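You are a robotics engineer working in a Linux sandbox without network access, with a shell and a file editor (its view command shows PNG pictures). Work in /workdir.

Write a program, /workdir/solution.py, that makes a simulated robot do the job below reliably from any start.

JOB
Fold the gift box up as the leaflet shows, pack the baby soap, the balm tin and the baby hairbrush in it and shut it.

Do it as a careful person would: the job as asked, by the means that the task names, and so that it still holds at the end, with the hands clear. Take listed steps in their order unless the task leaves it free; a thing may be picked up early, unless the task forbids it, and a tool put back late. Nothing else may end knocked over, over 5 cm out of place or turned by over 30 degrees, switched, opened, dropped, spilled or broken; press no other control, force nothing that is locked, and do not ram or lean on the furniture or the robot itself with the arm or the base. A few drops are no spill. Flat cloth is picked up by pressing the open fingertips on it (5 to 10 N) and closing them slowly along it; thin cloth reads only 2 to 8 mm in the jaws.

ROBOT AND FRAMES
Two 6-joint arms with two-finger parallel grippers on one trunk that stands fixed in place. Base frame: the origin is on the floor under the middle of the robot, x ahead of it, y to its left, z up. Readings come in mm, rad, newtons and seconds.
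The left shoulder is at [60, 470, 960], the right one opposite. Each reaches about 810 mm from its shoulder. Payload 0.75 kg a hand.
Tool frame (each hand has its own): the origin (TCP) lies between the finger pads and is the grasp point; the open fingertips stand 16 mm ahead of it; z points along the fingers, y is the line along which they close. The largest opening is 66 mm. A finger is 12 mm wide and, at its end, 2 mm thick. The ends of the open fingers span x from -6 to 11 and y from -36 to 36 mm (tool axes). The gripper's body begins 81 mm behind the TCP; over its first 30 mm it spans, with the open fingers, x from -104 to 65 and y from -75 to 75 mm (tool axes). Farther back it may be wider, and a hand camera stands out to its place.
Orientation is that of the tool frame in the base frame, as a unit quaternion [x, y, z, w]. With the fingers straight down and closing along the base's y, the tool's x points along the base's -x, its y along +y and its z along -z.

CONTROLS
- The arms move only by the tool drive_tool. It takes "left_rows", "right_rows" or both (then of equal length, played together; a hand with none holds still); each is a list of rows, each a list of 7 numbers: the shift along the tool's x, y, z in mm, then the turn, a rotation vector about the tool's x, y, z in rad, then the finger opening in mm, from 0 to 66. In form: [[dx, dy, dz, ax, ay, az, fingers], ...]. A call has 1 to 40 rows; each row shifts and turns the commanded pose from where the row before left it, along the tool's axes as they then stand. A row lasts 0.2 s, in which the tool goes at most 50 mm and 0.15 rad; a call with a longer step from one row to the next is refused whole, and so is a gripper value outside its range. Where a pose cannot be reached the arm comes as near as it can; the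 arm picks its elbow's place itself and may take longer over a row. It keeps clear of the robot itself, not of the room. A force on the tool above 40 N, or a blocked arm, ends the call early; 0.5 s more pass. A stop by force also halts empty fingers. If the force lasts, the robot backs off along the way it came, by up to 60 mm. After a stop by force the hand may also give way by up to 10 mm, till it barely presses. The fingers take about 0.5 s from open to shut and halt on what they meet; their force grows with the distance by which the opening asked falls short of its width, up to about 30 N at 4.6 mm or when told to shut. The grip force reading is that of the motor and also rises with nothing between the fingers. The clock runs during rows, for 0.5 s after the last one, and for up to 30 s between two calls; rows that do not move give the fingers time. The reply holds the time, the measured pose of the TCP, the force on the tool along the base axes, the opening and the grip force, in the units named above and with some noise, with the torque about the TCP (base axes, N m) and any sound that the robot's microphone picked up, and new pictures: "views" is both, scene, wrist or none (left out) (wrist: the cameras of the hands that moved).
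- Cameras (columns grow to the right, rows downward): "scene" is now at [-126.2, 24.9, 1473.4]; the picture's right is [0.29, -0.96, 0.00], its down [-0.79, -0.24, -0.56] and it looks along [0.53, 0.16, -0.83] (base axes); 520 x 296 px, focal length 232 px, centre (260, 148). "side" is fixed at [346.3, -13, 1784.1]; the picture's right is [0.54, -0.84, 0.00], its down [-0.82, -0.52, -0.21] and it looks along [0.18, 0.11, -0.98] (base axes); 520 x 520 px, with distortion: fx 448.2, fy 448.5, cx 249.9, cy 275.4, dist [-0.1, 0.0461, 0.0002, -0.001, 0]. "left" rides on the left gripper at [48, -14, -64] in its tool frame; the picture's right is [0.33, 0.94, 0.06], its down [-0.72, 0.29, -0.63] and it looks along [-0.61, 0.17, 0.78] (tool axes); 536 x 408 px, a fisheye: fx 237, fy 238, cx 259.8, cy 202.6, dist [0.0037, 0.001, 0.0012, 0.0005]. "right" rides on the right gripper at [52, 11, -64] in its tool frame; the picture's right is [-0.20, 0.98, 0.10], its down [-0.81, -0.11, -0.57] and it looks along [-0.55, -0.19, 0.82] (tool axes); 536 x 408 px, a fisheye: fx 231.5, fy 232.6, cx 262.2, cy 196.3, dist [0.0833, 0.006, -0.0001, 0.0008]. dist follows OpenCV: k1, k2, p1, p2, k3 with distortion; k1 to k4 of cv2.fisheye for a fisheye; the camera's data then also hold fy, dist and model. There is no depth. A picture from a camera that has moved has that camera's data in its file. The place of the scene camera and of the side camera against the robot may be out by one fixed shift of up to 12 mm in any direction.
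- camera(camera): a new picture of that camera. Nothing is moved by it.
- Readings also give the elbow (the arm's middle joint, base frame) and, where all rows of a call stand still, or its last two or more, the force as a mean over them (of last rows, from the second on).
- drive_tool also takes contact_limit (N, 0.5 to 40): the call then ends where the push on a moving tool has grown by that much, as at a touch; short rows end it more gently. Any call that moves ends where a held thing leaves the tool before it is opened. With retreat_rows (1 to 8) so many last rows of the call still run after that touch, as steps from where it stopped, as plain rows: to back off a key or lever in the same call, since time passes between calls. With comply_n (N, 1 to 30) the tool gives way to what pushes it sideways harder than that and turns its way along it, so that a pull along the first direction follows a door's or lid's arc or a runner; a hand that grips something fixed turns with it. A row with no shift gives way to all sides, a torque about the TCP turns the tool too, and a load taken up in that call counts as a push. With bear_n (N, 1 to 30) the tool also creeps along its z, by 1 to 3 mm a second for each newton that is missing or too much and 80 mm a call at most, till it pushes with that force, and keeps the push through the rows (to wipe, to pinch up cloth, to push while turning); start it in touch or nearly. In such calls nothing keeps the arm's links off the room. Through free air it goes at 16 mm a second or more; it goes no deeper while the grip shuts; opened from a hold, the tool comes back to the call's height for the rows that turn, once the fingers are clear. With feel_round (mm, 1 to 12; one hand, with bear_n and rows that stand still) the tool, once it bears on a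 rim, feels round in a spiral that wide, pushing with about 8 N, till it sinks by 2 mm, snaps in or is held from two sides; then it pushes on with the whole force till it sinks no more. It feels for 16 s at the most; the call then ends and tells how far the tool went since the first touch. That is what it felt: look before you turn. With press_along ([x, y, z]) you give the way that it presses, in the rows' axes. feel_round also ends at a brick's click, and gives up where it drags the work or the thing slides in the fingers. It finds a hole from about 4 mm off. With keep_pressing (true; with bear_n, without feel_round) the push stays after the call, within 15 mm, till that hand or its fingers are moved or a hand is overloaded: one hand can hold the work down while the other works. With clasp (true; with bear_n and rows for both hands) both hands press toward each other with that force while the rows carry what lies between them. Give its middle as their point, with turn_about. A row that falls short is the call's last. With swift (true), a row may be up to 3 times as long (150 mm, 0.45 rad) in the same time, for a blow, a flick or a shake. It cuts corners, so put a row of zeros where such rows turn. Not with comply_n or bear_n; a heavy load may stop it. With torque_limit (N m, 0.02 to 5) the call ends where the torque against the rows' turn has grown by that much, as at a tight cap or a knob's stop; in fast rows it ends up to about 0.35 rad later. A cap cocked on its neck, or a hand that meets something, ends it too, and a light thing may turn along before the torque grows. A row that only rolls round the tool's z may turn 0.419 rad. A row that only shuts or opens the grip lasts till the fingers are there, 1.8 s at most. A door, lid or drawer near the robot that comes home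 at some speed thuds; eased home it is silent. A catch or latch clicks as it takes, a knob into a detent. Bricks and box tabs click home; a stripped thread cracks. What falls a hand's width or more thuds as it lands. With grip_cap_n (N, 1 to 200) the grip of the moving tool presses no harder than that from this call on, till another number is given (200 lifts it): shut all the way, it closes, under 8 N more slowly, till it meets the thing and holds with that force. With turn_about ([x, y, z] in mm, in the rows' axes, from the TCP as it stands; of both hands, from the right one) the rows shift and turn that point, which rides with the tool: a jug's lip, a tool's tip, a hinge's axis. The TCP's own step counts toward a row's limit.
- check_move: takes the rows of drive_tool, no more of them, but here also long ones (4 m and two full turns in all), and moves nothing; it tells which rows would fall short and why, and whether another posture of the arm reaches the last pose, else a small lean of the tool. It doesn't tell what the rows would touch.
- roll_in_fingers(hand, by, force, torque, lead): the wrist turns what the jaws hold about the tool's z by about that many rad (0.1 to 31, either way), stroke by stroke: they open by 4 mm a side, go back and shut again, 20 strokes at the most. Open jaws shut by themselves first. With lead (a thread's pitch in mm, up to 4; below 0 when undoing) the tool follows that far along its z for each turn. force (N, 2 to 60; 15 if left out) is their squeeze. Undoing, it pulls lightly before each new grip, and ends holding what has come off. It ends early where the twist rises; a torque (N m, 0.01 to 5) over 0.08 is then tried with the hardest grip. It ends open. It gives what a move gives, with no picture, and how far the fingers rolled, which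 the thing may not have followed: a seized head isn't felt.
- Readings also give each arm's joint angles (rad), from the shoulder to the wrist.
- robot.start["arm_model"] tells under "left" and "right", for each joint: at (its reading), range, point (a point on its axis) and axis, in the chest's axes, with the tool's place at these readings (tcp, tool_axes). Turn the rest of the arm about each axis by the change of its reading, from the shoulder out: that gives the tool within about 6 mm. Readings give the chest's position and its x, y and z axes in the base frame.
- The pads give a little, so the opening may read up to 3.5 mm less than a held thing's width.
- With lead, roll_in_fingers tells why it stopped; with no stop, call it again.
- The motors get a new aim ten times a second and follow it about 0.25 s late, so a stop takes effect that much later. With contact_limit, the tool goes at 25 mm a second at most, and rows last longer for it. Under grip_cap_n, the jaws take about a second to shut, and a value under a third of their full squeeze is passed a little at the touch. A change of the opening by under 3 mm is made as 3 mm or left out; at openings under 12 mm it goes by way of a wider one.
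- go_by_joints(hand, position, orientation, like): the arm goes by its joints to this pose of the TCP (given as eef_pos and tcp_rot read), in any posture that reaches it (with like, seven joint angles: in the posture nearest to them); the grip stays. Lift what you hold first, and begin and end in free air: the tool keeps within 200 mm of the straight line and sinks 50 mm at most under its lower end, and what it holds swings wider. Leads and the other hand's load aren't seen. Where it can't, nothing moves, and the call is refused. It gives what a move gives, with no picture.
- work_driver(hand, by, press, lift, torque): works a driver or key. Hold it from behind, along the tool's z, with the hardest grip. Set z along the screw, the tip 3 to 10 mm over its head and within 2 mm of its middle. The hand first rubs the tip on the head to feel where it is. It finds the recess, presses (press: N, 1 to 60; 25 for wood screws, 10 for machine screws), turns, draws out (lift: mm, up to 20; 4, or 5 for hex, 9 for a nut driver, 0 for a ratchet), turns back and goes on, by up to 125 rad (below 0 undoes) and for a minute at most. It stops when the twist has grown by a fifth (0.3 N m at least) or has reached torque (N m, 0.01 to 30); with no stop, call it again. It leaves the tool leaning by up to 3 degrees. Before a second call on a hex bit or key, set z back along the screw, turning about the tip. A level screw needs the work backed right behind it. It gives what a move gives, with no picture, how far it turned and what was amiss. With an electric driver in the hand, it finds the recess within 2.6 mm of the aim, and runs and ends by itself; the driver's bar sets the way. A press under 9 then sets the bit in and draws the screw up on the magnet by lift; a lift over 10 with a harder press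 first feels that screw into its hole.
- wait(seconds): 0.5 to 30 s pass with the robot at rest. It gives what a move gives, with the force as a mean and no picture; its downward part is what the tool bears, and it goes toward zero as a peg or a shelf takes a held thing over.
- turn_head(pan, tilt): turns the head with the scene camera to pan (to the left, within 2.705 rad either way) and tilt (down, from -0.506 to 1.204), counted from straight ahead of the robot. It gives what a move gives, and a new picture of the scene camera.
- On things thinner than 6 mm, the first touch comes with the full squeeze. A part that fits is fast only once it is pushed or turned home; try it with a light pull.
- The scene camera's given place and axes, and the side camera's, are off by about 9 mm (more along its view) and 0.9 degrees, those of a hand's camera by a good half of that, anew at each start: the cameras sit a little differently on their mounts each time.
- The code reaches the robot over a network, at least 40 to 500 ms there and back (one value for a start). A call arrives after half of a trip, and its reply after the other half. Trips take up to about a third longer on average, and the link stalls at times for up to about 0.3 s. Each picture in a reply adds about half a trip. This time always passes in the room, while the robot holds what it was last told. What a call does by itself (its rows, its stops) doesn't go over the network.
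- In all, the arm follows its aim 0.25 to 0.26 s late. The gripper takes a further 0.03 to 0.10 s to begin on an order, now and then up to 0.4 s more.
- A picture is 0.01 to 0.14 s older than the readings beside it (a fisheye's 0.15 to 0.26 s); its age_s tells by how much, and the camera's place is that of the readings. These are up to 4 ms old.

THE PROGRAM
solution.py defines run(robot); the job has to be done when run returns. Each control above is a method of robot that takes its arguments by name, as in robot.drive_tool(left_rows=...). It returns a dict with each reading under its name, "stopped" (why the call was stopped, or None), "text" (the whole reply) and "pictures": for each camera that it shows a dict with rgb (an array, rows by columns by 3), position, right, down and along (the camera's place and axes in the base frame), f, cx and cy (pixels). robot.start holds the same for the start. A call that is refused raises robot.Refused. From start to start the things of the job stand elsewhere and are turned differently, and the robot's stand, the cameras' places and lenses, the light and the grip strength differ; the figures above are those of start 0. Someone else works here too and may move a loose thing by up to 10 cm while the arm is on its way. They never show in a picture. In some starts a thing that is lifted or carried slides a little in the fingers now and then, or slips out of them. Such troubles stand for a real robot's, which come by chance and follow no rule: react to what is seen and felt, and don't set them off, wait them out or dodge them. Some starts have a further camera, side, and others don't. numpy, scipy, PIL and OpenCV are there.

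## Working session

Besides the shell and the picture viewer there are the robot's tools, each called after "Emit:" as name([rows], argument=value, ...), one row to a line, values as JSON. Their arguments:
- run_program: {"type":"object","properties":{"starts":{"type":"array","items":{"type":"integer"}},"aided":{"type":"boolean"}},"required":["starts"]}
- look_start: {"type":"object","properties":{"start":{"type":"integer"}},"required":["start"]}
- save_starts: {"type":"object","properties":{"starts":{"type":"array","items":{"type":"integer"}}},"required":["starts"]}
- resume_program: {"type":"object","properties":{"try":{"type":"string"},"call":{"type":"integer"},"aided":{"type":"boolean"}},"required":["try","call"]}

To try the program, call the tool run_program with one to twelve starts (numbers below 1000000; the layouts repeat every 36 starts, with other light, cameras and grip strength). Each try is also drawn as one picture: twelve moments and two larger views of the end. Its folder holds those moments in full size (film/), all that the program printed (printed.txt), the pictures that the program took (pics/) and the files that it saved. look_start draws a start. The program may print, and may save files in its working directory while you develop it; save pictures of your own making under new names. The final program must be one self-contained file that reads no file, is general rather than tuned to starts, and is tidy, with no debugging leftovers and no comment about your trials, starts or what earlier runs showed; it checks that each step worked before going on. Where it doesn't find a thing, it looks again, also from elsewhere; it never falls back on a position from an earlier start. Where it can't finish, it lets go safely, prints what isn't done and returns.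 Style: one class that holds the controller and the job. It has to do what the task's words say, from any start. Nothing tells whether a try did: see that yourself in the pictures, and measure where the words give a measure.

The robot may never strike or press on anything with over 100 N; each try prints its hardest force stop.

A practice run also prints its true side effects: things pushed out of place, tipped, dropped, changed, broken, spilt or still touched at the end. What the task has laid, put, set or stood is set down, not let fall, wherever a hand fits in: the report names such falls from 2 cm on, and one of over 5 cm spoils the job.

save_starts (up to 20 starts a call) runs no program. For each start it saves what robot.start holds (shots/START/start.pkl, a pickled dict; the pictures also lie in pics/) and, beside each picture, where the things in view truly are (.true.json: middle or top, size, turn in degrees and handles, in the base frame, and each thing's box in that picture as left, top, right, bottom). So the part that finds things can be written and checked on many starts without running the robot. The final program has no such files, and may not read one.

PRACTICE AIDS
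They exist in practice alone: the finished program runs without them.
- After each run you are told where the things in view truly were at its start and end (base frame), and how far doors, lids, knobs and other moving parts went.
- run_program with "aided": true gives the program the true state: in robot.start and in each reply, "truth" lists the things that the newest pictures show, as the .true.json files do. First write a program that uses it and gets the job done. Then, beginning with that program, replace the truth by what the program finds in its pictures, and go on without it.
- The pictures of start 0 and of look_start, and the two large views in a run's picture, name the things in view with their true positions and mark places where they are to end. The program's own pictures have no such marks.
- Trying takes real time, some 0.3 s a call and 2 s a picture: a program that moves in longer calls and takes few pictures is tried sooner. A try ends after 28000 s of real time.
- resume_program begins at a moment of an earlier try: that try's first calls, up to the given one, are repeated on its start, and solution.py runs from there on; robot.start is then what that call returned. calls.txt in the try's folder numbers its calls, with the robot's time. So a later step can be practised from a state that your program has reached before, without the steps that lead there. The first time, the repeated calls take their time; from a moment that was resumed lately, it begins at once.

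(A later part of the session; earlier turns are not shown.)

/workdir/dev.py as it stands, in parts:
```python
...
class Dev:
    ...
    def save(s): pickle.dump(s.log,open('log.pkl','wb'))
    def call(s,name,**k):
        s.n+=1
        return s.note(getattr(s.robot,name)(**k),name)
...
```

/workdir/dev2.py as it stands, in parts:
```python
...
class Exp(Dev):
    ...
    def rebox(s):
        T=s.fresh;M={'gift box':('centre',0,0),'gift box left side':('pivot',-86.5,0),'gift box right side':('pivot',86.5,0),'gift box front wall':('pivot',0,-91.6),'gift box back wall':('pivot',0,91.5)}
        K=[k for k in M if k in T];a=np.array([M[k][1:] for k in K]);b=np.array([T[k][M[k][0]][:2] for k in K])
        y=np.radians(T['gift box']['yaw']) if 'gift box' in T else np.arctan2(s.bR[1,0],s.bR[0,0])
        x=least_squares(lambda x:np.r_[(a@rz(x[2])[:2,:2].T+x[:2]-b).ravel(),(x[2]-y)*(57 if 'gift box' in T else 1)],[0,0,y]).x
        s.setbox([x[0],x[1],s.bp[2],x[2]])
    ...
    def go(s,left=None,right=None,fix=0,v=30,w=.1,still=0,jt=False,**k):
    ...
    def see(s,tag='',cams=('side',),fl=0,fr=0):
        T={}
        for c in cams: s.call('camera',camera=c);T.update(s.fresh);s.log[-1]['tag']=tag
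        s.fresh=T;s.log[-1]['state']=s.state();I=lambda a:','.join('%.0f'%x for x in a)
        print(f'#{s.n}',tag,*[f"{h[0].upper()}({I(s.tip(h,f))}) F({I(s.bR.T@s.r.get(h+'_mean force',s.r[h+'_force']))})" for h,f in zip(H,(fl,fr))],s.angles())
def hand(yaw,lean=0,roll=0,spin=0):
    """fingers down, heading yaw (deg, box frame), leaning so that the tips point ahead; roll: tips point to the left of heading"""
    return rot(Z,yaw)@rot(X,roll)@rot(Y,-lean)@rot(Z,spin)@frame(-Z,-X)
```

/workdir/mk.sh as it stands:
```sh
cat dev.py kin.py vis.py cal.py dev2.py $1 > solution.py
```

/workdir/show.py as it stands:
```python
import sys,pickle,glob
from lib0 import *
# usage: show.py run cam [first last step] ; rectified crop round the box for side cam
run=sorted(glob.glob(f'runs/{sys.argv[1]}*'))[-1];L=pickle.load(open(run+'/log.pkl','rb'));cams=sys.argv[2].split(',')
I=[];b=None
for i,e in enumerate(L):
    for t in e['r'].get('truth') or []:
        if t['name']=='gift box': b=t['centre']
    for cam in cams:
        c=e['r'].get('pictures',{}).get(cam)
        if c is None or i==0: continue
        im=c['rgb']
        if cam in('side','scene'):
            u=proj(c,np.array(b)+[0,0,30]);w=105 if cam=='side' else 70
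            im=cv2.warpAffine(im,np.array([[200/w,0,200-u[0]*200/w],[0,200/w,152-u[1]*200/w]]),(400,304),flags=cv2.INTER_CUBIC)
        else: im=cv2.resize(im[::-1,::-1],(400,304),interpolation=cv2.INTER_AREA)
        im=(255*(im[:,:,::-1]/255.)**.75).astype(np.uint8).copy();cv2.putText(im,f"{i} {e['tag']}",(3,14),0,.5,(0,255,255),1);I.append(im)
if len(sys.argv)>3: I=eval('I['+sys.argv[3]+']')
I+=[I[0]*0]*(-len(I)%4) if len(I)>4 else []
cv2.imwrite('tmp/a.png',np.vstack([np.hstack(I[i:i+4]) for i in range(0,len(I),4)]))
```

```bash
cd /workdir && cat kin.py && cat cal.py && cat vis.py && cat e6.py
```

```text
SIGN={'left':-1.,'right':1.}
UP,FORE,HAND,BEND=np.hypot(300,59.55),300.,199.74,np.arctan2(59.55,300)
QLO=np.array([-3.054,-1.815,0.035,-3.054,-1.8326,-3.054]);QHI=np.array([3.054,1.2217,3.1067,3.054,2.199,3.054])
def rx(a): c,s=np.cos(a),np.sin(a); return np.array([[1,0,0],[0,c,-s],[0,s,c]])
def ry(a): c,s=np.cos(a),np.sin(a); return np.array([[c,0,s],[0,1,0],[-s,0,c]])
def rz(a): c,s=np.cos(a),np.sin(a); return np.array([[c,-s,0],[s,c,0],[0,0,1]])
def joints(r,h): return np.delete(np.array(r[h+'_joint angles'],float),2)
def fk(h,q,full=False):
    g=SIGN[h];sh=np.array([60,-470*g,960.])
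    A=rz(g*q[0]);el=sh+A@ry(q[1]+BEND)[:,2]*UP
    B=A@ry(q[1]+q[2]);wr=el+B[:,2]*FORE
    C=B@rz(g*q[3]);R=C@ry(q[4])@rz(g*q[5]);p=wr+R[:,2]*HAND
    if full: return p,R,np.array([sh,sh,el,wr,wr,wr]),np.array([g*A[:,2],A[:,1],A[:,1],g*B[:,2],C[:,1],g*R[:,2]])
    return p,R
def ik(h,p,R,near=None):
    g=SIGN[h];d=p-R[:,2]*HAND-[60,-470*g,960.];l=np.linalg.norm(d)
    if l>=UP+FORE: return None
    a=np.arctan2(d[1],d[0]);e=np.arccos(d[2]/l)
    up=e-np.arccos((UP**2+l*l-FORE**2)/(2*UP*l));fo=e+np.arccos((FORE**2+l*l-UP**2)/(2*FORE*l))
    M=(rz(a)@ry(fo)).T@R;best=None
    for s in (1,-1):
        q=np.array([g*a,up-BEND,fo-up+BEND,g*np.arctan2(s*M[1,2],s*M[0,2]),s*np.arccos(np.clip(M[2,2],-1,1)),g*np.arctan2(s*M[2,1],-s*M[2,0])])
        if near is None: return q
        if best is None or np.abs(q-near).sum()<np.abs(best-near).sum(): best=q
    return best
CAL= {392: {'pose': [392.1988, 60.3413, 737.3333, 0.0814], 'left': ([1.194, 0.517, -0.347, -4.076, -4.006, -8.056], [-15.16, -1.46, -0.03]), 'right': ([-0.116, 0.116, -0.193, 0.51, 2.107, -0.624], [6.06, -0.44, -0.33])}, 457: {'pose': [457.1119, 95.026, 739.6667, 0.2429], 'left': ([0.337, 0.262, -0.215, -1.657, 0.982, -1.315], [1.41, 0.04, 0.35]), 'right': ([-0.739, 0.263, -0.19, 3.353, 3.686, -0.512], [13.19, -4.06, 0.85])}, 440: {'pose': [439.8616, 76.144, 745.6667, -0.4249], 'left': ([0.271, 0.205, 0.075, -0.806, -1.428, -3.548], [-2.67, 1.11, 1.57]), 'right': ([-0.024, -0.276, -0.191, 0.523, 1.002, 1.645], [2.59, -0.12, -1.93])}}
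from scipy.spatial import cKDTree
from scipy.ndimage import map_coordinates
from scipy.optimize import least_squares
CARD=1.0
def sym(h): return h+[(-x,y) for x,y in h[::-1]]
def mirror(p): return [(-x,y) for x,y in p[::-1]]
SIDE=[(86.5,-88.2),(135.5,-88.2),(135.5,88.2),(86.5,88.2)]
FEAR=[(90.5,-147.3),(123.5,-147.3),(133.6,-127.4),(133.6,-88.2),(90.5,-88.2)]
BEAR=[(90.5,88.2),(133.6,88.2),(133.6,126.1),(123.5,146.1),(90.5,146.1)]
WING=[(82,147.5),(96.6,153.7),(108.8,167.3),(122.8,192.9),(122.8,292.6),(82,309)]
# name: parent, hinge point, hinge axis, outline
PANELS={
 'base':(None,None,None,sym([(86.5,-91.6),(86.5,91.5)])),
 'sideR':('base',(86.5,0),(0,-1),SIDE),'sideL':('base',(-86.5,0),(0,1),mirror(SIDE)),
 'fearR':('sideR',(0,-88.2),(-1,0),FEAR),'fearL':('sideL',(0,-88.2),(-1,0),mirror(FEAR)),
 'bearR':('sideR',(0,88.2),(1,0),BEAR),'bearL':('sideL',(0,88.2),(1,0),mirror(BEAR)),
 'front':('base',(0,-91.6),(-1,0),sym([(87.5,-140.7),(87.5,-91.6)])),
 'top':('front',(0,-140.7),(-1,0),sym([(84,-147.5),(84,-140.7)])),
 'inner':('top',(0,-147.5),(-1,0),sym([(29.8,-193.6),(31.8,-196.5),(63.3,-196.5),(65.3,-193.6),(80.8,-193.6),(83.6,-147.5)])),
 'back':('base',(0,91.5),(1,0),sym([(87.5,91.5),(87.5,140.5)])),
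 'lid':('back',(0,140.5),(1,0),sym([(82,140.5),(82,315.9)])),
 'wingR':('lid',(82,0),(0,-1),WING),'wingL':('lid',(-82,0),(0,1),mirror(WING)),
 'flap':('lid',(0,313.8),(1,0),sym([(77.8,313.8),(65.1,356)])),
}
def to_pixels(c,d):
    x,y,z=d[...,0],d[...,1],d[...,2]
    if c.get('model')=='fisheye':
        r=np.hypot(x,y)+1e-9;t=np.arctan2(r,z);k=c['dist'];t2=t*t
        s=t*(1+t2*(k[0]+t2*(k[1]+t2*(k[2]+t2*k[3]))))/r
        u,v=x*s,y*s
    else:
        z=np.maximum(z,1e-3);u,v=x/z,y/z
        if 'dist' in c:
            k1,k2,p1,p2,k3=c['dist'];r2=u*u+v*v;s=1+k1*r2+k2*r2**2+k3*r2**3
            u,v=u*s+2*p1*u*v+p2*(r2+2*u*u),v*s+p1*(r2+2*v*v)+2*p2*u*v
    return np.stack([c['cx']+c['f']*u,c['cy']+c.get('fy',c['f'])*v],-1)
def to_rays(c,px):
    m=(np.asarray(px,float)-[c['cx'],c['cy']])/[c['f'],c.get('fy',c['f'])]
    if c.get('model')=='fisheye':
        r=np.linalg.norm(m,axis=-1)+1e-9;t=r.copy();k=c['dist']
        for _ in range(12):
            t2=t*t;t=0.5*t+0.5*r/(1+t2*(k[0]+t2*(k[1]+t2*(k[2]+t2*k[3]))))
        return np.concatenate([m*(np.sin(t)/r)[...,None],np.cos(t)[...,None]],-1)
    d=np.concatenate([m,np.ones_like(m[...,:1])],-1)
    if 'dist' in c:
        for _ in range(8): d[...,:2]+=(px-to_pixels(c,d))/c['f']
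    return d/np.linalg.norm(d,axis=-1,keepdims=True)
def card_edges(c,step=3):
    im=cv2.GaussianBlur(c['rgb'].astype(np.float32),(0,0),0.7)
    r,g=im[...,0],im[...,1]
    m=cv2.morphologyEx(((g-r)/(g+r+20)>0.17).astype(np.uint8),cv2.MORPH_OPEN,np.ones((3,3)))
    P=[];N=[]
    for k in cv2.findContours(m,cv2.RETR_LIST,cv2.CHAIN_APPROX_NONE)[0]:
        k=k[:,0].astype(float)
        if len(k)<30: continue
        t=np.roll(k,-3,0)-np.roll(k,3,0);t/=np.linalg.norm(t,axis=1)[:,None]+1e-9
        P.append(k[::step]);N.append(np.c_[-t[:,1],t[:,0]][::step])
    if not P: return np.zeros((0,2)),np.zeros((0,2)),m
    P=np.vstack(P);N=np.vstack(N);t=np.arange(-4,5.01,.5)
    S=P[:,None]+t[:,None]*N[:,None]
    a=map_coordinates(r,[S[...,1],S[...,0]],order=1)
    d=np.maximum(a[:,2:]-a[:,:-2],0);w=np.maximum(d-0.6*d.max(1,keepdims=True),0)+1e-9
    off=(w*t[1:-1]).sum(1)/w.sum(1)
    out=a[:,-4:].min(1);ins=a[:,:3].mean(1)
    ok=(out>55)&(out>1.5*ins+15)&(ins>0.01)&(abs(off)<3)
    return (P+(off[:,None]-0.3)*N)[ok],N[ok],m
def panel_frames(pose,ang):
    F={'base':(rz(pose[3]),np.array(pose[:3],float))}
    for n,(par,hp,ax,_) in PANELS.items():
        if par:
            R,p=F[par];a=np.radians(ang.get(n,0.));A=rx(a*ax[0]) if ax[0] else ry(a*ax[1]);h=np.array([*hp,0.])
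            F[n]=(R@A,p+R@(h-A@h))
    return F
NAMES=list(PANELS)
def _edges():
    E=[];S=[]
    for i,n in enumerate(NAMES):
        o=np.array(PANELS[n][3],float)
        for j,z in enumerate((-CARD/2,CARD/2)):
            for a,b in zip(o,np.roll(o,-1,0)):
                k=int(np.ceil(np.linalg.norm(b-a)/3))
                S+=[(len(E),t,2*i+j) for t in np.arange(k)/k]
                E.append((i,*a,z,*b,z))
    return np.array(E),np.array(S)
EDGES,SAMPLES=_edges()
def edge_ends(pose,ang):
    F=panel_frames(pose,ang);i=EDGES[:,0].astype(int)
    R=np.array([F[n][0] for n in NAMES])[i];p=np.array([F[n][1] for n in NAMES])[i]
    return np.einsum('nij,nj->ni',R,EDGES[:,1:4])+p,np.einsum('nij,nj->ni',R,EDGES[:,4:7])+p
def silhouette(c,cp,cR,A,B):
    e=SAMPLES[:,0].astype(int);D=(B-A)[e];P=A[e]+SAMPLES[:,1:2]*D
    d=(P-cp)@cR;u=to_pixels(c,d).clip(-3000,3000)
    h,w=c['rgb'].shape[:2];m=np.zeros((h*2,w*2),np.uint8)
    cut=np.flatnonzero(np.diff(SAMPLES[:,2]))+1
    loops=np.split(np.round((u*2+.5)*16).astype(np.int32),cut)
    for a,b in zip(loops[::2],loops[1::2]):
        for l in (a,b,(a+b)//2): cv2.fillPoly(m,[l],1,shift=4)
    D=D/np.linalg.norm(D,axis=1)[:,None]
    u=to_pixels(c,d+1.5*D@cR);t=to_pixels(c,d+2*D@cR)-u;n=np.c_[-t[:,1],t[:,0]]/(np.linalg.norm(t,axis=1)[:,None]+1e-9)
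    ok=(d[:,2]>0.1*np.linalg.norm(d,axis=1))&(u[:,0]>3)&(u[:,0]<w-4)&(u[:,1]>3)&(u[:,1]<h-4)
    u,n,e=u[ok],n[ok],e[ok]
    at=lambda s:m[tuple(np.round((u+s*n)*2+.5).astype(int).T[::-1])]>0
    a,b=at(1.0)|at(3),at(-1.0)|at(-3)
    n=np.where(a[:,None],-n,n);ok=a!=b
    return u[ok],n[ok],e[ok],m
def match(c,cp,cR,A,B,gate):
    u,n,e,_=silhouette(c,cp,cR,A,B)
    if len(u)==0 or len(c['px'])==0: return np.zeros(0,int),np.zeros(0,int)
    k=gate*1.5
    d,i=cKDTree(np.c_[u,k*n]).query(np.c_[c['px'],k*c['nr']])
    ok=np.flatnonzero(d<gate)
    return ok,e[i[ok]]
def edge_residual(c,cp,cR,A,B,m):
    n=np.cross(A[m[1]]-cp,B[m[1]]-cp);n/=np.linalg.norm(n,axis=1)[:,None]
    return c['f']*((n@cR)*c['rays'][m[0]]).sum(1)
def prepare(c):
    c=dict(c);c['px'],c['nr'],c['mask']=card_edges(c);c['rays']=to_rays(c,c['px'])
    c['R']=Rot.from_matrix(np.c_[c['right'],c['down'],c['along']]).as_matrix();c['p']=np.array(c['position'],float)
    return c
def expm(v): return Rot.from_rotvec(v).as_matrix()
def run(robot):
    d=Exp(robot,440)
    try:
        RR=hand(90,30);C=('side','left')
        d.go(left=([-130,50,120],hand(0,15,0,-90),66),right=([0,-100,150],RR,0),jt=True)
        d.go(right=([0,-50,12],RR,0),fix=3)
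        d.go(right=([0,-50,4],RR,0,0,[0,0,-16]),v=4,still=2)
        for lean,F in ((15,5),(30,5),(42,5),(55,5)):
            R=hand(0,lean,0,-90);f=-1
            d.go(left=([-150,10,30],R,66,f));d.see('',fl=f);d.rebox()
            d.go(left=([-143,10,6],R,66,f),fix=3)
            d.go(left=([-143,10,-1],R,66,f,[0,0,-1]),v=3,still=2)
            for p,F in (([-135,10,-1],[F,0,-1]),([-135,10,2],[F,0,0]),([-134,10,7],[F*.7,0,0])):
                d.go(left=(p,R,66,f,F),v=1.5,still=2);d.see(str((lean,p)),C,fl=f)
            if d.truth['gift box left side']['now']>4: break
        for p in ([-110,10,25],[-90,10,34],[-75,10,32],[-62,10,24]):
            R=hand(0,15,0,-90)
            d.go(left=(p,R,66,f),v=5,still=2);d.see(str(p),C,fl=f)
            d.go(left=([-125,10,12],R,66,f),v=8,still=2);d.see('back',C,fl=f)
        d.call('wait',seconds=20);d.see('wait',C,fl=f)
    finally: d.save()
```

```bash
cd /workdir && export OMP_NUM_THREADS=1 && python3 show.py 011 side,left 0:16 && cat runs/011*/printed.txt && cat lib0.py
```

```text
#7  L(-150,10,31) F(-3,1,1) R(-1,-52,4) F(-1,-7,23)  box=[440.0, 76.0, 746.0] -24.0 t0
#13 (15, [-135, 10, -1]) L(-134,9,-0) F(-11,3,6) R(-1,-52,4) F(-1,-7,23)  box=[440.0, 76.0, 746.0] -24.0 t0
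#16 (15, [-135, 10, 2]) L(-134,10,0) F(-6,1,-3) R(0,-52,4) F(-1,-7,23) Lside=1 box=[440.0, 76.0, 746.0] -24.0 t0
#19 (15, [-134, 10, 7]) L(-127,12,10) F(-1,0,-2) R(1,-52,4) F(-1,-6,22) Lside=1 box=[441.0, 76.0, 746.0] -25.0 t0
#21  L(-149,9,30) F(2,-1,-2) R(1,-52,4) F(-1,-6,22) Lside=1 box=[441.0, 76.0, 746.0] -25.0 t0
#28 (30, [-135, 10, -1]) L(-135,8,-0) F(-10,3,7) R(0,-52,4) F(-1,-6,22) Lside=1 box=[441.0, 76.0, 746.0] -25.0 t0
#31 (30, [-135, 10, 2]) L(-135,8,1) F(-4,-0,-3) R(0,-52,4) F(-1,-7,24) Lside=2 box=[441.0, 76.0, 746.0] -25.0 t0
#34 (30, [-134, 10, 7]) L(-133,9,6) F(-4,-1,-4) R(0,-52,4) F(-1,-5,22) Lside=0 box=[441.0, 76.0, 746.0] -25.0 t0
#36  L(-149,8,31) F(2,-1,-2) R(0,-52,4) F(-1,-5,22) Lside=0 box=[441.0, 76.0, 746.0] -25.0 t0
#41 (42, [-135, 10, -1]) L(-134,10,1) F(-11,2,7) R(-0,-52,4) F(-1,-4,21) Lside=0 box=[441.0, 76.0, 746.0] -25.0 t0
#44 (42, [-135, 10, 2]) L(-134,10,2) F(-5,-1,-3) R(0,-52,4) F(-1,-4,22) Lside=2 box=[442.0, 76.0, 746.0] -25.0 t0
#47 (42, [-134, 10, 7]) L(-128,13,11) F(-0,-0,-2) R(0,-52,4) F(-1,-6,22) Lside=1 box=[442.0, 76.0, 746.0] -25.0 t0
#49  L(-149,8,32) F(2,-1,-2) R(0,-52,4) F(-0,-4,22) Lside=1 box=[442.0, 76.0, 746.0] -25.0 t0
#56 (55, [-135, 10, -1]) L(-134,11,1) F(-8,1,5) R(-0,-52,4) F(-0,-4,21) Lside=1 box=[442.0, 76.0, 746.0] -25.0 t0
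#59 (55, [-135, 10, 2]) L(-134,14,2) F(-3,-1,-2) R(-0,-52,4) F(-1,-5,22) Lside=1 box=[442.0, 76.0, 746.0] -25.0 t0
#62 (55, [-134, 10, 7]) L(-131,15,9) F(1,-0,-2) R(-0,-52,4) F(-1,-5,22) Lside=1 box=[442.0, 76.0, 746.0] -25.0 t0
  jump left [ 1.   0.4  2.1 -1.4  0.3  0.4]
  jump left [ 1.   0.5  2.  -0.9  0.4 -0.1]
#65 [-110, 10, 25] L(-109,10,25) F(-2,1,1) R(-0,-52,4) F(-1,-4,22) Lside=1 box=[442.0, 76.0, 746.0] -25.0 t0
#68 back L(-126,10,12) F(2,-1,-0) R(-0,-52,4) F(0,-4,21) Lside=1 box=[442.0, 76.0, 746.0] -25.0 t0
#71 [-90, 10, 34] L(-90,9,33) F(-4,1,0) R(-0,-52,4) F(-0,-4,21) Lside=1 box=[442.0, 76.0, 746.0] -25.0 t0
#74 back L(-128,10,10) F(2,-1,-2) R(-0,-52,4) F(-1,-3,21) Lside=1 box=[442.0, 76.0, 746.0] -25.0 t0
#77 [-75, 10, 32] L(-77,13,30) F(-5,3,1) R(1,-52,4) F(-1,-4,21) Lside=1 box=[442.0, 76.0, 746.0] -25.0 t0
#80 back L(-128,10,11) F(3,-1,-1) R(-0,-52,4) F(-1,-4,22) Lside=1 box=[442.0, 76.0, 746.0] -25.0 t0
#83 [-62, 10, 24] L(-64,16,22) F(-5,4,-1) R(1,-52,4) F(-1,-5,22) Lside=1 box=[442.0, 76.0, 746.0] -25.0 t0
#86 back L(-128,10,10) F(3,-1,-1) R(-0,-52,4) F(-0,-4,21) Lside=1 box=[442.0, 76.0, 746.0] -25.0 t0
#89 wait L(-128,10,10) F(3,-1,-2) R(-0,-52,4) F(-1,-3,21) Lside=1 box=[442.0, 76.0, 746.0] -25.0 t0
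import numpy as np, cv2
from scipy.spatial.transform import Rotation as Rot, Slerp
def proj(c,P):
    P=np.asarray(P,float); d=P-np.asarray(c['position'])
    x=d@np.asarray(c['right']);y=d@np.asarray(c['down']);z=d@np.asarray(c['along'])
    f=c['f'];fy=c.get('fy',f)
    if c.get('model')=='fisheye':
        r=np.hypot(x,y)+1e-9; th=np.arctan2(r,z);k=c['dist']
        td=th*(1+k[0]*th**2+k[1]*th**4+k[2]*th**6+k[3]*th**8)
        u,v=td*x/r,td*y/r
    else:
        u,v=x/z,y/z
        if 'dist' in c:
            k1,k2,p1,p2,k3=c['dist'];r2=u*u+v*v;s=1+k1*r2+k2*r2**2+k3*r2**3
            u,v=u*s+2*p1*u*v+p2*(r2+2*u*u),v*s+p1*(r2+2*v*v)+2*p2*u*v
    return np.stack([c['cx']+f*u,c['cy']+fy*v],-1)
def rect(c,o,ex,ey,w,h,sc):
    xs=(np.arange(int(w*sc))/sc-w/2);ys=(np.arange(int(h*sc))/sc-h/2)
    P=np.asarray(o)+xs[None,:,None]*np.asarray(ex)+ys[:,None,None]*np.asarray(ey)
    uv=proj(c,P).astype(np.float32)
    return cv2.remap(c['rgb'],uv[...,0],uv[...,1],cv2.INTER_CUBIC)
```

View /workdir/tmp/a.png

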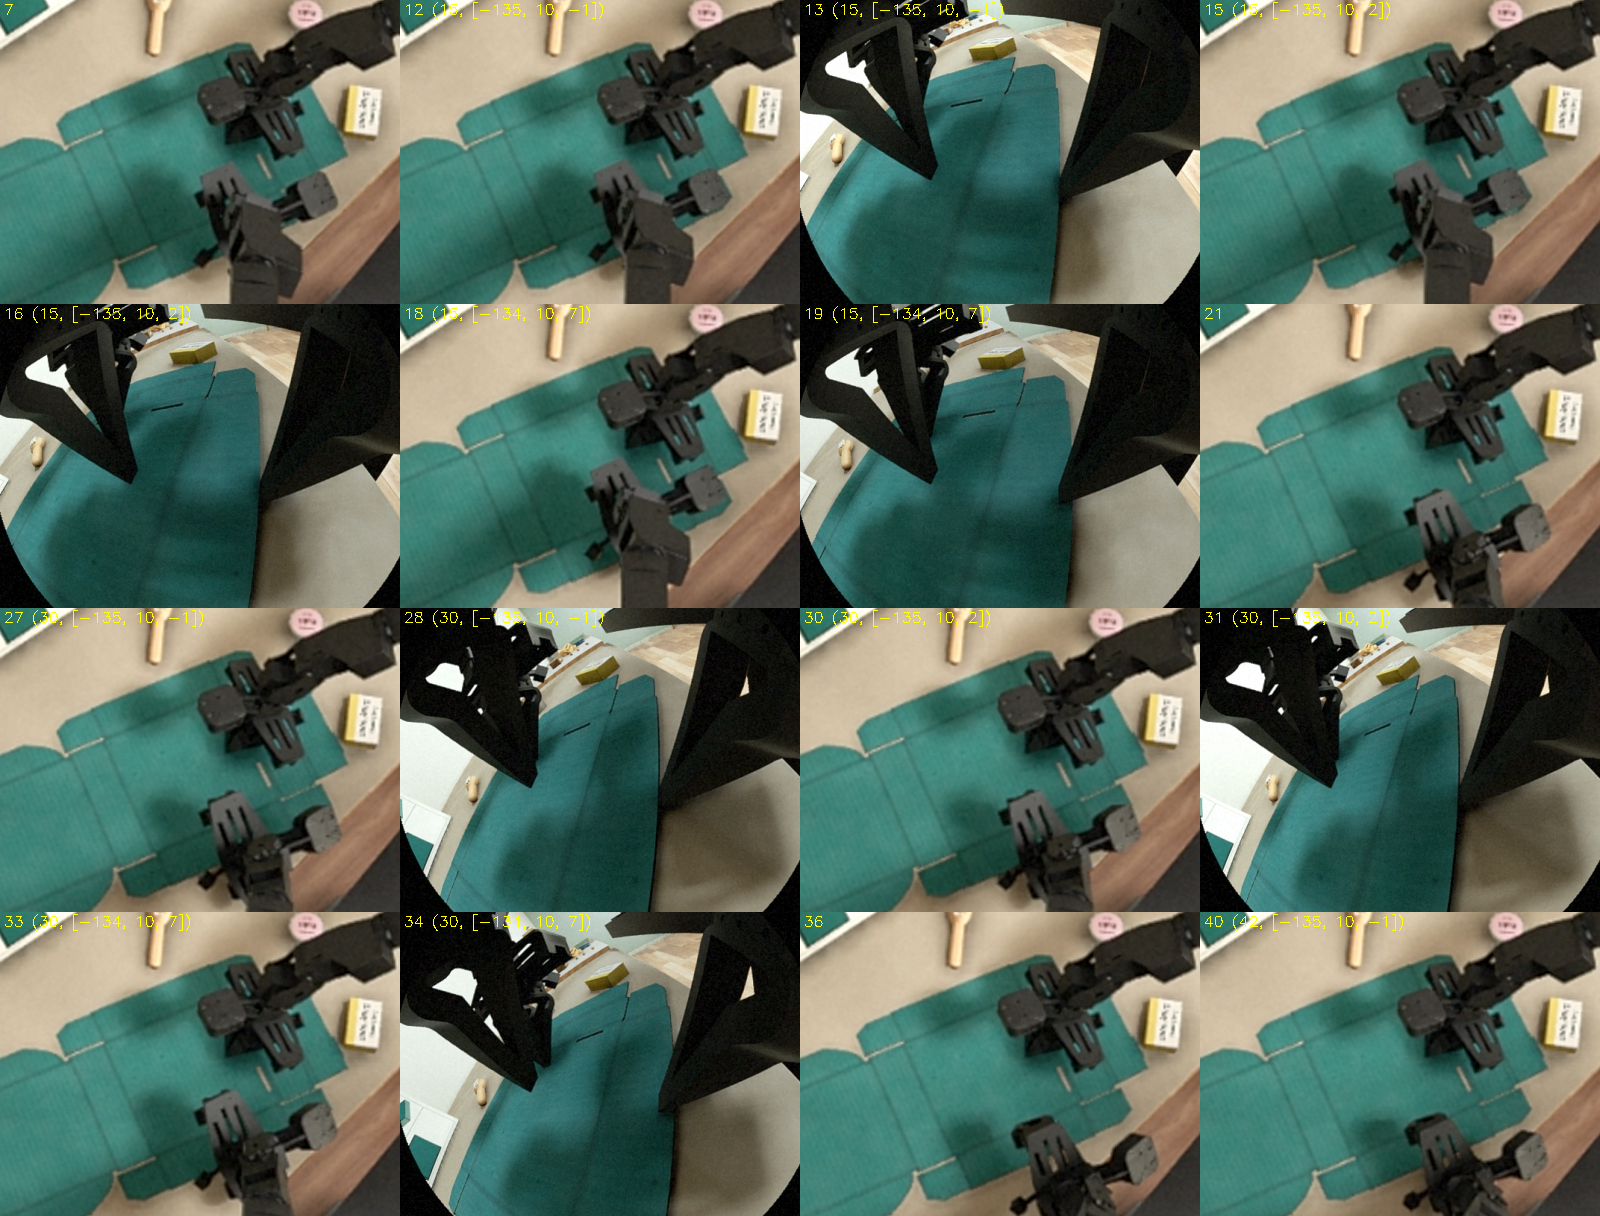

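View /workdir/start0/pics/000_side.png

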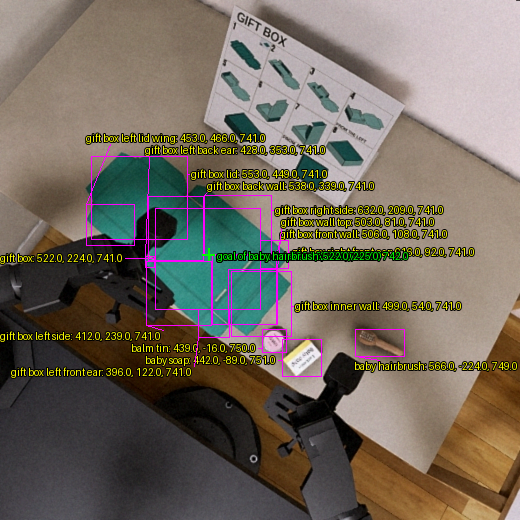

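```bash
cd /workdir && cat > e7.py <<'EOF'
def run(robot):
    d=Exp(robot,440)
    try:
        RR=hand(90,30);C=('side','left')
        d.go(left=([-130,50,120],hand(0,15,0,-90),66),right=([0,-100,150],RR,0),jt=True)
        d.go(right=([0,-40,12],RR,0),fix=3)
        d.go(right=([0,-40,4],RR,0,0,[0,0,-20]),v=4,still=2)
        for lean,F in ((20,12),(30,16),(45,12)):
            R=hand(0,lean,0,-90);f=-1
            d.go(left=([-150,10,30],R,66,f));d.see('',fl=f);d.rebox()
            d.go(left=([-143,10,6],R,66,f),fix=3)
            d.go(left=([-143,10,-1],R,66,f,[0,0,-3]),v=3,still=2)
            for p,F in (([-135,10,-1],[F,0,-3]),([-135,10,2],[F,0,0]),([-134,10,7],[F,0,0]),([-132,10,14],[F/2,0,0])):
                d.go(left=(p,R,66,f,F),v=1.5,still=2);d.see(str((lean,p)),C,fl=f)
            if d.truth['gift box left side']['now']>4: break
        for p in ([-110,10,25],[-90,10,34],[-75,10,32],[-62,10,24]):
            R=hand(0,15,0,-90)
            d.go(left=(p,R,66,f),v=5,still=2);d.see(str(p),C,fl=f)
            d.go(left=([-125,10,12],R,66,f),v=8,still=2);d.see('back',C,fl=f)
        d.call('wait',seconds=20);d.see('wait',C,fl=f)
    finally: d.save()
EOF
sh mk.sh e7.py
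```

```text
(no output)
```

Emit:
run_program(starts=[6], aided=true)

```text
start 6: the program ran to its end; ended at 114 s after 83 calls; force stops 0; side effects: gift box is still touched; picture: runs/012_start6/film.png
truly, at the start (base frame, mm): gift box middle [440.0, 76.0, 746.0], turned -24.0 degrees; baby soap middle [308.0, -125.0, 756.0], turned 122.0 degrees; gift box inside top [441.0, 77.0, 747.0], turned -24.0 degrees; balm tin middle [457.0, -188.0, 755.0], turned 37.0 degrees; baby hairbrush middle [615.0, -53.0, 754.0], turned -53.0 degrees; gift box left side middle [339.0, 122.0, 746.0], turned to 0.0 degrees (shut 90.0, open 0.0); gift box left back ear middle [386.0, 227.0, 746.0], turned to 0.0 degrees (shut 90.0, open 0.0); gift box left front ear middle [290.0, 15.0, 746.0], turned to -0.0 degrees (shut 90.0, open 0.0); gift box inner wall middle [369.0, -80.0, 746.0], turned to 0.0 degrees (shut 90.0, open 0.0); gift box wall top middle [380.0, -55.0, 746.0], turned to -0.0 degrees (shut 90.0, open 0.0); gift box back wall middle [488.0, 182.0, 746.0], turned to -0.0 degrees (shut 90.0, open 0.0); gift box front wall middle [392.0, -30.0, 746.0], turned to -0.0 degrees (shut 90.0, open 0.0); gift box right front ear middle [493.0, -77.0, 746.0], turned to -0.0 degrees (shut 90.0, open 0.0); gift box left lid wing middle [443.0, 328.0, 746.0], turned to 0.0 degrees (shut 90.0, open 0.0); gift box right side middle [541.0, 30.0, 746.0], turned to 0.0 degrees (shut 90.0, open 0.0); gift box lid middle [533.0, 283.0, 746.0], turned to 0.0 degrees (shut 90.0, open 0.0)
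truly, at the end (base frame, mm): gift box middle [460.0, 64.0, 746.0], turned -28.0 degrees; baby soap middle [308.0, -125.0, 756.0], turned 122.0 degrees; gift box inside top [460.0, 66.0, 747.0], turned -28.0 degrees; balm tin middle [457.0, -188.0, 755.0], turned 37.0 degrees; baby hairbrush middle [615.0, -53.0, 754.0], turned -53.0 degrees; gift box left side middle [361.0, 116.0, 746.0], turned to 0.8 degrees (shut 90.0, open 0.0); gift box front wall middle [406.0, -39.0, 746.0], turned to 0.0 degrees (shut 90.0, open 0.0); gift box wall top middle [393.0, -63.0, 746.0], turned to -0.0 degrees (shut 90.0, open 0.0); gift box left back ear middle [415.0, 218.0, 746.0], turned to 0.0 degrees (shut 90.0, open 0.0); gift box right side middle [558.0, 13.0, 746.0], turned to 0.0 degrees (shut 90.0, open 0.0); gift box inner wall middle [380.0, -88.0, 746.0], turned to -0.0 degrees (shut 90.0, open 0.0); gift box left front ear middle [307.0, 12.0, 746.0], turned to 0.1 degrees (shut 90.0, open 0.0); gift box right front ear middle [504.0, -91.0, 746.0], turned to 0.0 degrees (shut 90.0, open 0.0); gift box back wall middle [514.0, 167.0, 746.0], turned to 0.0 degrees (shut 90.0, open 0.0); gift box right back ear middle [612.0, 115.0, 746.0], turned to 0.0 degrees (shut 90.0, open 0.0); gift box left lid wing middle [477.0, 316.0, 746.0], turned to 0.0 degrees (shut 90.0, open 0.0)
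truly, parts that move: gift box left side turns from 90 (shut) to 0 (open) degrees: 0 at the start, 0 to 6.6 on the way, 0.8 at the end; gift box left back ear turns from 90 (shut) to 0 (open) degrees: 0 at the start, 0 to 0 on the way, 0 at the end; gift box left front ear turns from 90 (shut) to 0 (open) degrees: -0 at the start, -0 to 0.1 on the way, 0.1 at the end; gift box inner wall turns from 90 (shut) to 0 (open) degrees: 0 at the start, 0 to 0 on the way, -0 at the end; gift box wall top turns from 90 (shut) to 0 (open) degrees: -0 at the start, -0 to -0 on the way, -0 at the end; gift box back wall turns from 90 (shut) to 0 (open) degrees: -0 at the start, -0 to -0 on the way, 0 at the end; gift box front wall turns from 90 (shut) to 0 (open) degrees: -0 at the start, -0 to 0.1 on the way, 0 at the end; gift box right front ear turns from 90 (shut) to 0 (open) degrees: -0 at the start, -0 to -0 on the way, 0 at the end
[441.0, 76.0, 746.0] -24.0 t0
#16 (20, [-135, 10, 2]) L(-131,13,1) F(-10,1,-3) R(2,-42,3) F(0,-4,26) Lside=2 box=[443.0, 75.0, 746.0] -25.0 t0
#19 (20, [-134, 10, 7]) L(-130,14,5) F(-9,1,-4) R(3,-42,3) F(0,-3,25) Lside=7 box=[443.0, 74.0, 746.0] -25.0 t0
#22 (20, [-132, 10, 14]) L(-121,13,19) F(0,0,-2) R(3,-42,3) F(-0,-4,24)  box=[444.0, 74.0, 746.0] -25.0 t0
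#24  L(-147,9,30) F(2,-2,-2) R(3,-42,3) F(0,-4,25)  box=[444.0, 74.0, 746.0] -25.0 t0
#29 (30, [-135, 10, -1]) L(-129,12,0) F(-12,1,3) R(3,-42,4) F(0,-4,25)  box=[449.0, 72.0, 746.0] -27.0 t0
#32 (30, [-135, 10, 2]) L(-116,21,12) F(-1,0,-1) R(3,-42,4) F(1,-6,27) Lside=1 box=[449.0, 71.0, 746.0] -27.0 t0
#35 (30, [-134, 10, 7]) L(-114,20,17) F(-0,0,-2) R(3,-42,4) F(0,-4,28) Lside=1 box=[449.0, 71.0, 746.0] -27.0 t0
#38 (30, [-132, 10, 14]) L(-118,15,21) F(1,-0,-2) R(3,-42,4) F(1,-4,27) Lside=1 box=[449.0, 71.0, 746.0] -27.0 t0
  jump left [ 1.   0.4  2.1 -1.4  0.3  0.4]
#40  L(-148,8,31) F(1,-1,-1) R(3,-42,4) F(1,-4,26) Lside=1 box=[449.0, 71.0, 746.0] -27.0 t0
#47 (45, [-135, 10, -1]) L(-133,12,1) F(-14,2,7) R(-1,-42,3) F(2,-2,24) Lside=0 box=[450.0, 71.0, 746.0] -28.0 t0
#50 (45, [-135, 10, 2]) L(-133,13,2) F(-8,-1,-3) R(-0,-43,3) F(1,-4,25) Lside=2 box=[450.0, 71.0, 746.0] -28.0 t0
#53 (45, [-134, 10, 7]) L(-122,18,14) F(-0,1,-2) R(-1,-42,3) F(1,-5,25) Lside=1 box=[450.0, 71.0, 746.0] -28.0 t0
#56 (45, [-132, 10, 14]) L(-123,15,19) F(0,-0,-2) R(-1,-42,3) F(1,-4,26) Lside=1 box=[450.0, 71.0, 746.0] -28.0 t0
  jump left [ 1.   0.4  2.1 -1.1  0.3  0. ]
  jump left [ 0.9  0.5  2.  -0.7  0.4 -0.4]
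#59 [-110, 10, 25] L(-110,10,24) F(-3,1,0) R(-1,-42,3) F(1,-3,26) Lside=1 box=[450.0, 71.0, 746.0] -28.0 t0
#62 back L(-124,11,11) F(3,-1,-1) R(-1,-42,3) F(1,-3,26) Lside=1 box=[450.0, 71.0, 746.0] -28.0 t0
#65 [-90, 10, 34] L(-97,12,29) F(-10,3,-1) R(-0,-42,3) F(1,-4,22) Lside=1 box=[450.0, 71.0, 746.0] -28.0 t0
#68 back L(-124,11,11) F(3,-1,-1) R(-0,-42,3) F(1,-3,27) Lside=1 box=[450.0, 71.0, 746.0] -28.0 t0
#71 [-75, 10, 32] L(-84,12,26) F(-16,6,-0) R(3,-42,4) F(2,-5,27) Lside=1 box=[453.0, 69.0, 746.0] -28.0 t0
#74 back L(-125,11,11) F(3,-1,-1) R(3,-42,3) F(1,-4,30) Lside=1 box=[453.0, 69.0, 746.0] -28.0 t0
#77 [-62, 10, 24] L(-68,10,21) F(-21,7,4) R(13,-44,3) F(4,-4,28) Lside=1 box=[460.0, 64.0, 746.0] -28.0 t0
#80 back L(-125,10,10) F(3,-1,-2) R(12,-44,3) F(2,-4,29) Lside=1 box=[460.0, 64.0, 746.0] -28.0 t0
#83 wait L(-125,10,10) F(3,-1,-1) R(12,-44,3) F(3,-3,27) Lside=1 box=[460.0, 64.0, 746.0] -28.0 t0
```

```bash
cd /workdir
cat > e8.py <<'EOF'
def run(robot):
    d=Exp(robot,440)
    try:
        RR=hand(110,30);C=('side','left');R=hand(0,15,0,90);f=1
        d.go(left=([-130,50,120],R,66),right=([30,-100,150],RR,0),jt=True)
        d.go(right=([65,-20,12],RR,0),fix=3)
        d.go(right=([65,-20,4],RR,0,0,[0,0,-20]),v=4,still=2)
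        y=0
        def arc(t,r,F=0,y=y):
            t=np.radians(t);u=np.array([-np.cos(t),0,np.sin(t)]);return ([-86.5,y,-1]+r*u,R,66,f,-F*u)
        d.go(left=([-143,y,6],R,66,f),fix=3)
        d.go(left=([-143,y,-1],R,66,f,[0,0,-3]),v=3,still=2)
        d.go(left=([-135,y,-1],R,66,f,[10,0,-3]),v=3,still=2);d.see('edge',C,fl=f)
        for t in (10,20,35,50):
            d.go(left=[arc(t-5,48,11),arc(t,48,11)],v=3,still=2);d.see(str(t),C,fl=f)
        d.go(left=arc(50,34,0,60),v=8)
        for t in (50,70,90,110,130,145):
            d.go(left=[arc(a,34,0,60) for a in np.arange(45,t+1,5)],v=8,still=2);d.see(str(t),C,fl=f)
            d.go(left=[([-110,60,20],R,66,f),([-135,60,5],R,66,f)],v=8,still=2);d.see('back',fl=f)
        d.call('wait',seconds=30);d.see('wait',C,fl=f)
    finally: d.save()
EOF
sh mk.sh e8.py
```

```text
(no output)
```

Emit:
run_program(starts=[6], aided=true)

```text
start 6: the program ran to its end; ended at 113 s after 57 calls; force stops 0; side effects: gift box is still touched; picture: runs/013_start6/film.png
truly, at the start (base frame, mm): gift box middle [440.0, 76.0, 746.0], turned -24.0 degrees; baby soap middle [308.0, -125.0, 756.0], turned 122.0 degrees; gift box inside top [441.0, 77.0, 747.0], turned -24.0 degrees; balm tin middle [457.0, -188.0, 755.0], turned 37.0 degrees; baby hairbrush middle [615.0, -53.0, 754.0], turned -53.0 degrees; gift box left side middle [339.0, 122.0, 746.0], turned to 0.0 degrees (shut 90.0, open 0.0); gift box left back ear middle [386.0, 227.0, 746.0], turned to 0.0 degrees (shut 90.0, open 0.0); gift box left front ear middle [290.0, 15.0, 746.0], turned to -0.0 degrees (shut 90.0, open 0.0); gift box inner wall middle [369.0, -80.0, 746.0], turned to 0.0 degrees (shut 90.0, open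 0.0); gift box wall top middle [380.0, -55.0, 746.0], turned to -0.0 degrees (shut 90.0, open 0.0); gift box back wall middle [488.0, 182.0, 746.0], turned to -0.0 degrees (shut 90.0, open 0.0); gift box front wall middle [392.0, -30.0, 746.0], turned to -0.0 degrees (shut 90.0, open 0.0); gift box right front ear middle [493.0, -77.0, 746.0], turned to -0.0 degrees (shut 90.0, open 0.0); gift box left lid wing middle [443.0, 328.0, 746.0], turned to 0.0 degrees (shut 90.0, open 0.0); gift box right side middle [541.0, 30.0, 746.0], turned to 0.0 degrees (shut 90.0, open 0.0); gift box lid middle [533.0, 283.0, 746.0], turned to 0.0 degrees (shut 90.0, open 0.0)
truly, at the end (base frame, mm): gift box middle [444.0, 76.0, 746.0], turned -25.0 degrees; baby soap middle [308.0, -125.0, 756.0], turned 122.0 degrees; gift box inside top [445.0, 78.0, 747.0], turned -25.0 degrees; balm tin middle [457.0, -188.0, 755.0], turned 37.0 degrees; baby hairbrush middle [615.0, -53.0, 754.0], turned -53.0 degrees; gift box right side middle [545.0, 29.0, 746.0], turned to 0.2 degrees (shut 90.0, open 0.0); gift box left back ear middle [392.0, 228.0, 746.0], turned to 0.0 degrees (shut 90.0, open 0.0); gift box left side middle [343.0, 123.0, 746.0], turned to -0.0 degrees (shut 90.0, open 0.0); gift box right front ear middle [495.0, -77.0, 746.0], turned to 0.1 degrees (shut 90.0, open 0.0); gift box front wall middle [395.0, -29.0, 746.0], turned to 0.1 degrees (shut 90.0, open 0.0); gift box back wall middle [493.0, 182.0, 746.0], turned to 0.0 degrees (shut 90.0, open 0.0); gift box wall top middle [383.0, -55.0, 746.0], turned to -0.0 degrees (shut 90.0, open 0.0); gift box right back ear middle [594.0, 134.0, 746.0], turned to 0.0 degrees (shut 90.0, open 0.0); gift box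 inner wall middle [372.0, -80.0, 746.0], turned to -0.0 degrees (shut 90.0, open 0.0); gift box left lid wing middle [449.0, 328.0, 746.0], turned to -0.0 degrees (shut 90.0, open 0.0); gift box left front ear middle [294.0, 16.0, 746.0], turned to 0.0 degrees (shut 90.0, open 0.0)
truly, parts that move: gift box left side turns from 90 (shut) to 0 (open) degrees: 0 at the start, 0 to 5.2 on the way, -0 at the end; gift box left back ear turns from 90 (shut) to 0 (open) degrees: 0 at the start, 0 to 0 on the way, 0 at the end; gift box left front ear turns from 90 (shut) to 0 (open) degrees: -0 at the start, -0 to -0 on the way, 0 at the end; gift box inner wall turns from 90 (shut) to 0 (open) degrees: 0 at the start, 0 to 0 on the way, -0 at the end; gift box wall top turns from 90 (shut) to 0 (open) degrees: -0 at the start, -0 to -0 on the way, -0 at the end; gift box back wall turns from 90 (shut) to 0 (open) degrees: -0 at the start, -0 to -0 on the way, 0 at the end; gift box front wall turns from 90 (shut) to 0 (open) degrees: -0 at the start, -0 to 0.1 on the way, 0.1 at the end; gift box right front ear turns from 90 (shut) to 0 (open) degrees: -0 at the start, -0 to 0.1 on the way, 0.1 at the end
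#11 edge L(-134,1,-1) F(-15,4,9) R(65,-20,4) F(-2,-8,24)  box=[441.0, 76.0, 746.0] -24.0 t0
#14 10 L(-131,4,4) F(-8,1,-4) R(68,-20,5) F(-1,-6,24) Lside=5 box=[443.0, 76.0, 746.0] -25.0 t0
#17 20 L(-120,9,18) F(-1,0,-2) R(68,-20,5) F(-2,-7,25)  box=[444.0, 76.0, 746.0] -25.0 t0
#20 35 L(-116,8,25) F(0,0,-2) R(68,-20,5) F(-2,-5,25)  box=[444.0, 76.0, 746.0] -25.0 t0
#23 50 L(-112,8,32) F(-1,1,-2) R(68,-20,5) F(-2,-5,25)  box=[444.0, 76.0, 746.0] -25.0 t0
#27 50 L(-108,59,25) F(-0,0,-2) R(68,-20,5) F(-1,-5,24)  box=[444.0, 76.0, 746.0] -25.0 t0
#29 back L(-134,59,5) F(3,-1,-2) R(68,-20,5) F(-1,-5,24)  box=[444.0, 76.0, 746.0] -25.0 t0
#32 70 L(-98,60,31) F(-3,1,0) R(68,-20,3) F(-2,-4,24)  box=[444.0, 76.0, 746.0] -25.0 t0
#34 back L(-134,59,6) F(3,-1,-2) R(68,-20,3) F(-1,-4,24)  box=[444.0, 76.0, 746.0] -25.0 t0
#37 90 L(-87,58,32) F(-3,1,0) R(68,-20,4) F(-1,-5,24)  box=[444.0, 76.0, 746.0] -25.0 t0
#39 back L(-134,59,5) F(3,-1,-2) R(68,-20,4) F(-1,-4,23)  box=[444.0, 76.0, 746.0] -25.0 t0
#42 110 L(-76,58,29) F(-3,1,0) R(68,-20,4) F(-2,-5,23)  box=[444.0, 76.0, 746.0] -25.0 t0
#44 back L(-135,59,5) F(3,-1,-2) R(68,-20,4) F(-1,-4,23)  box=[444.0, 76.0, 746.0] -25.0 t0
#47 130 L(-65,60,22) F(-3,1,0) R(68,-20,4) F(-1,-4,23)  box=[444.0, 76.0, 746.0] -25.0 t0
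#49 back L(-136,59,4) F(3,-1,-2) R(68,-20,4) F(-1,-4,23)  box=[444.0, 76.0, 746.0] -25.0 t0
#52 145 L(-59,60,17) F(-3,1,1) R(68,-20,4) F(-1,-3,23)  box=[444.0, 76.0, 746.0] -25.0 t0
#54 back L(-135,60,4) F(3,-1,-1) R(68,-20,4) F(-1,-4,23)  box=[444.0, 76.0, 746.0] -25.0 t0
#57 wait L(-135,60,4) F(2,-1,-2) R(68,-20,4) F(-1,-3,23)  box=[444.0, 76.0, 746.0] -25.0 t0
```

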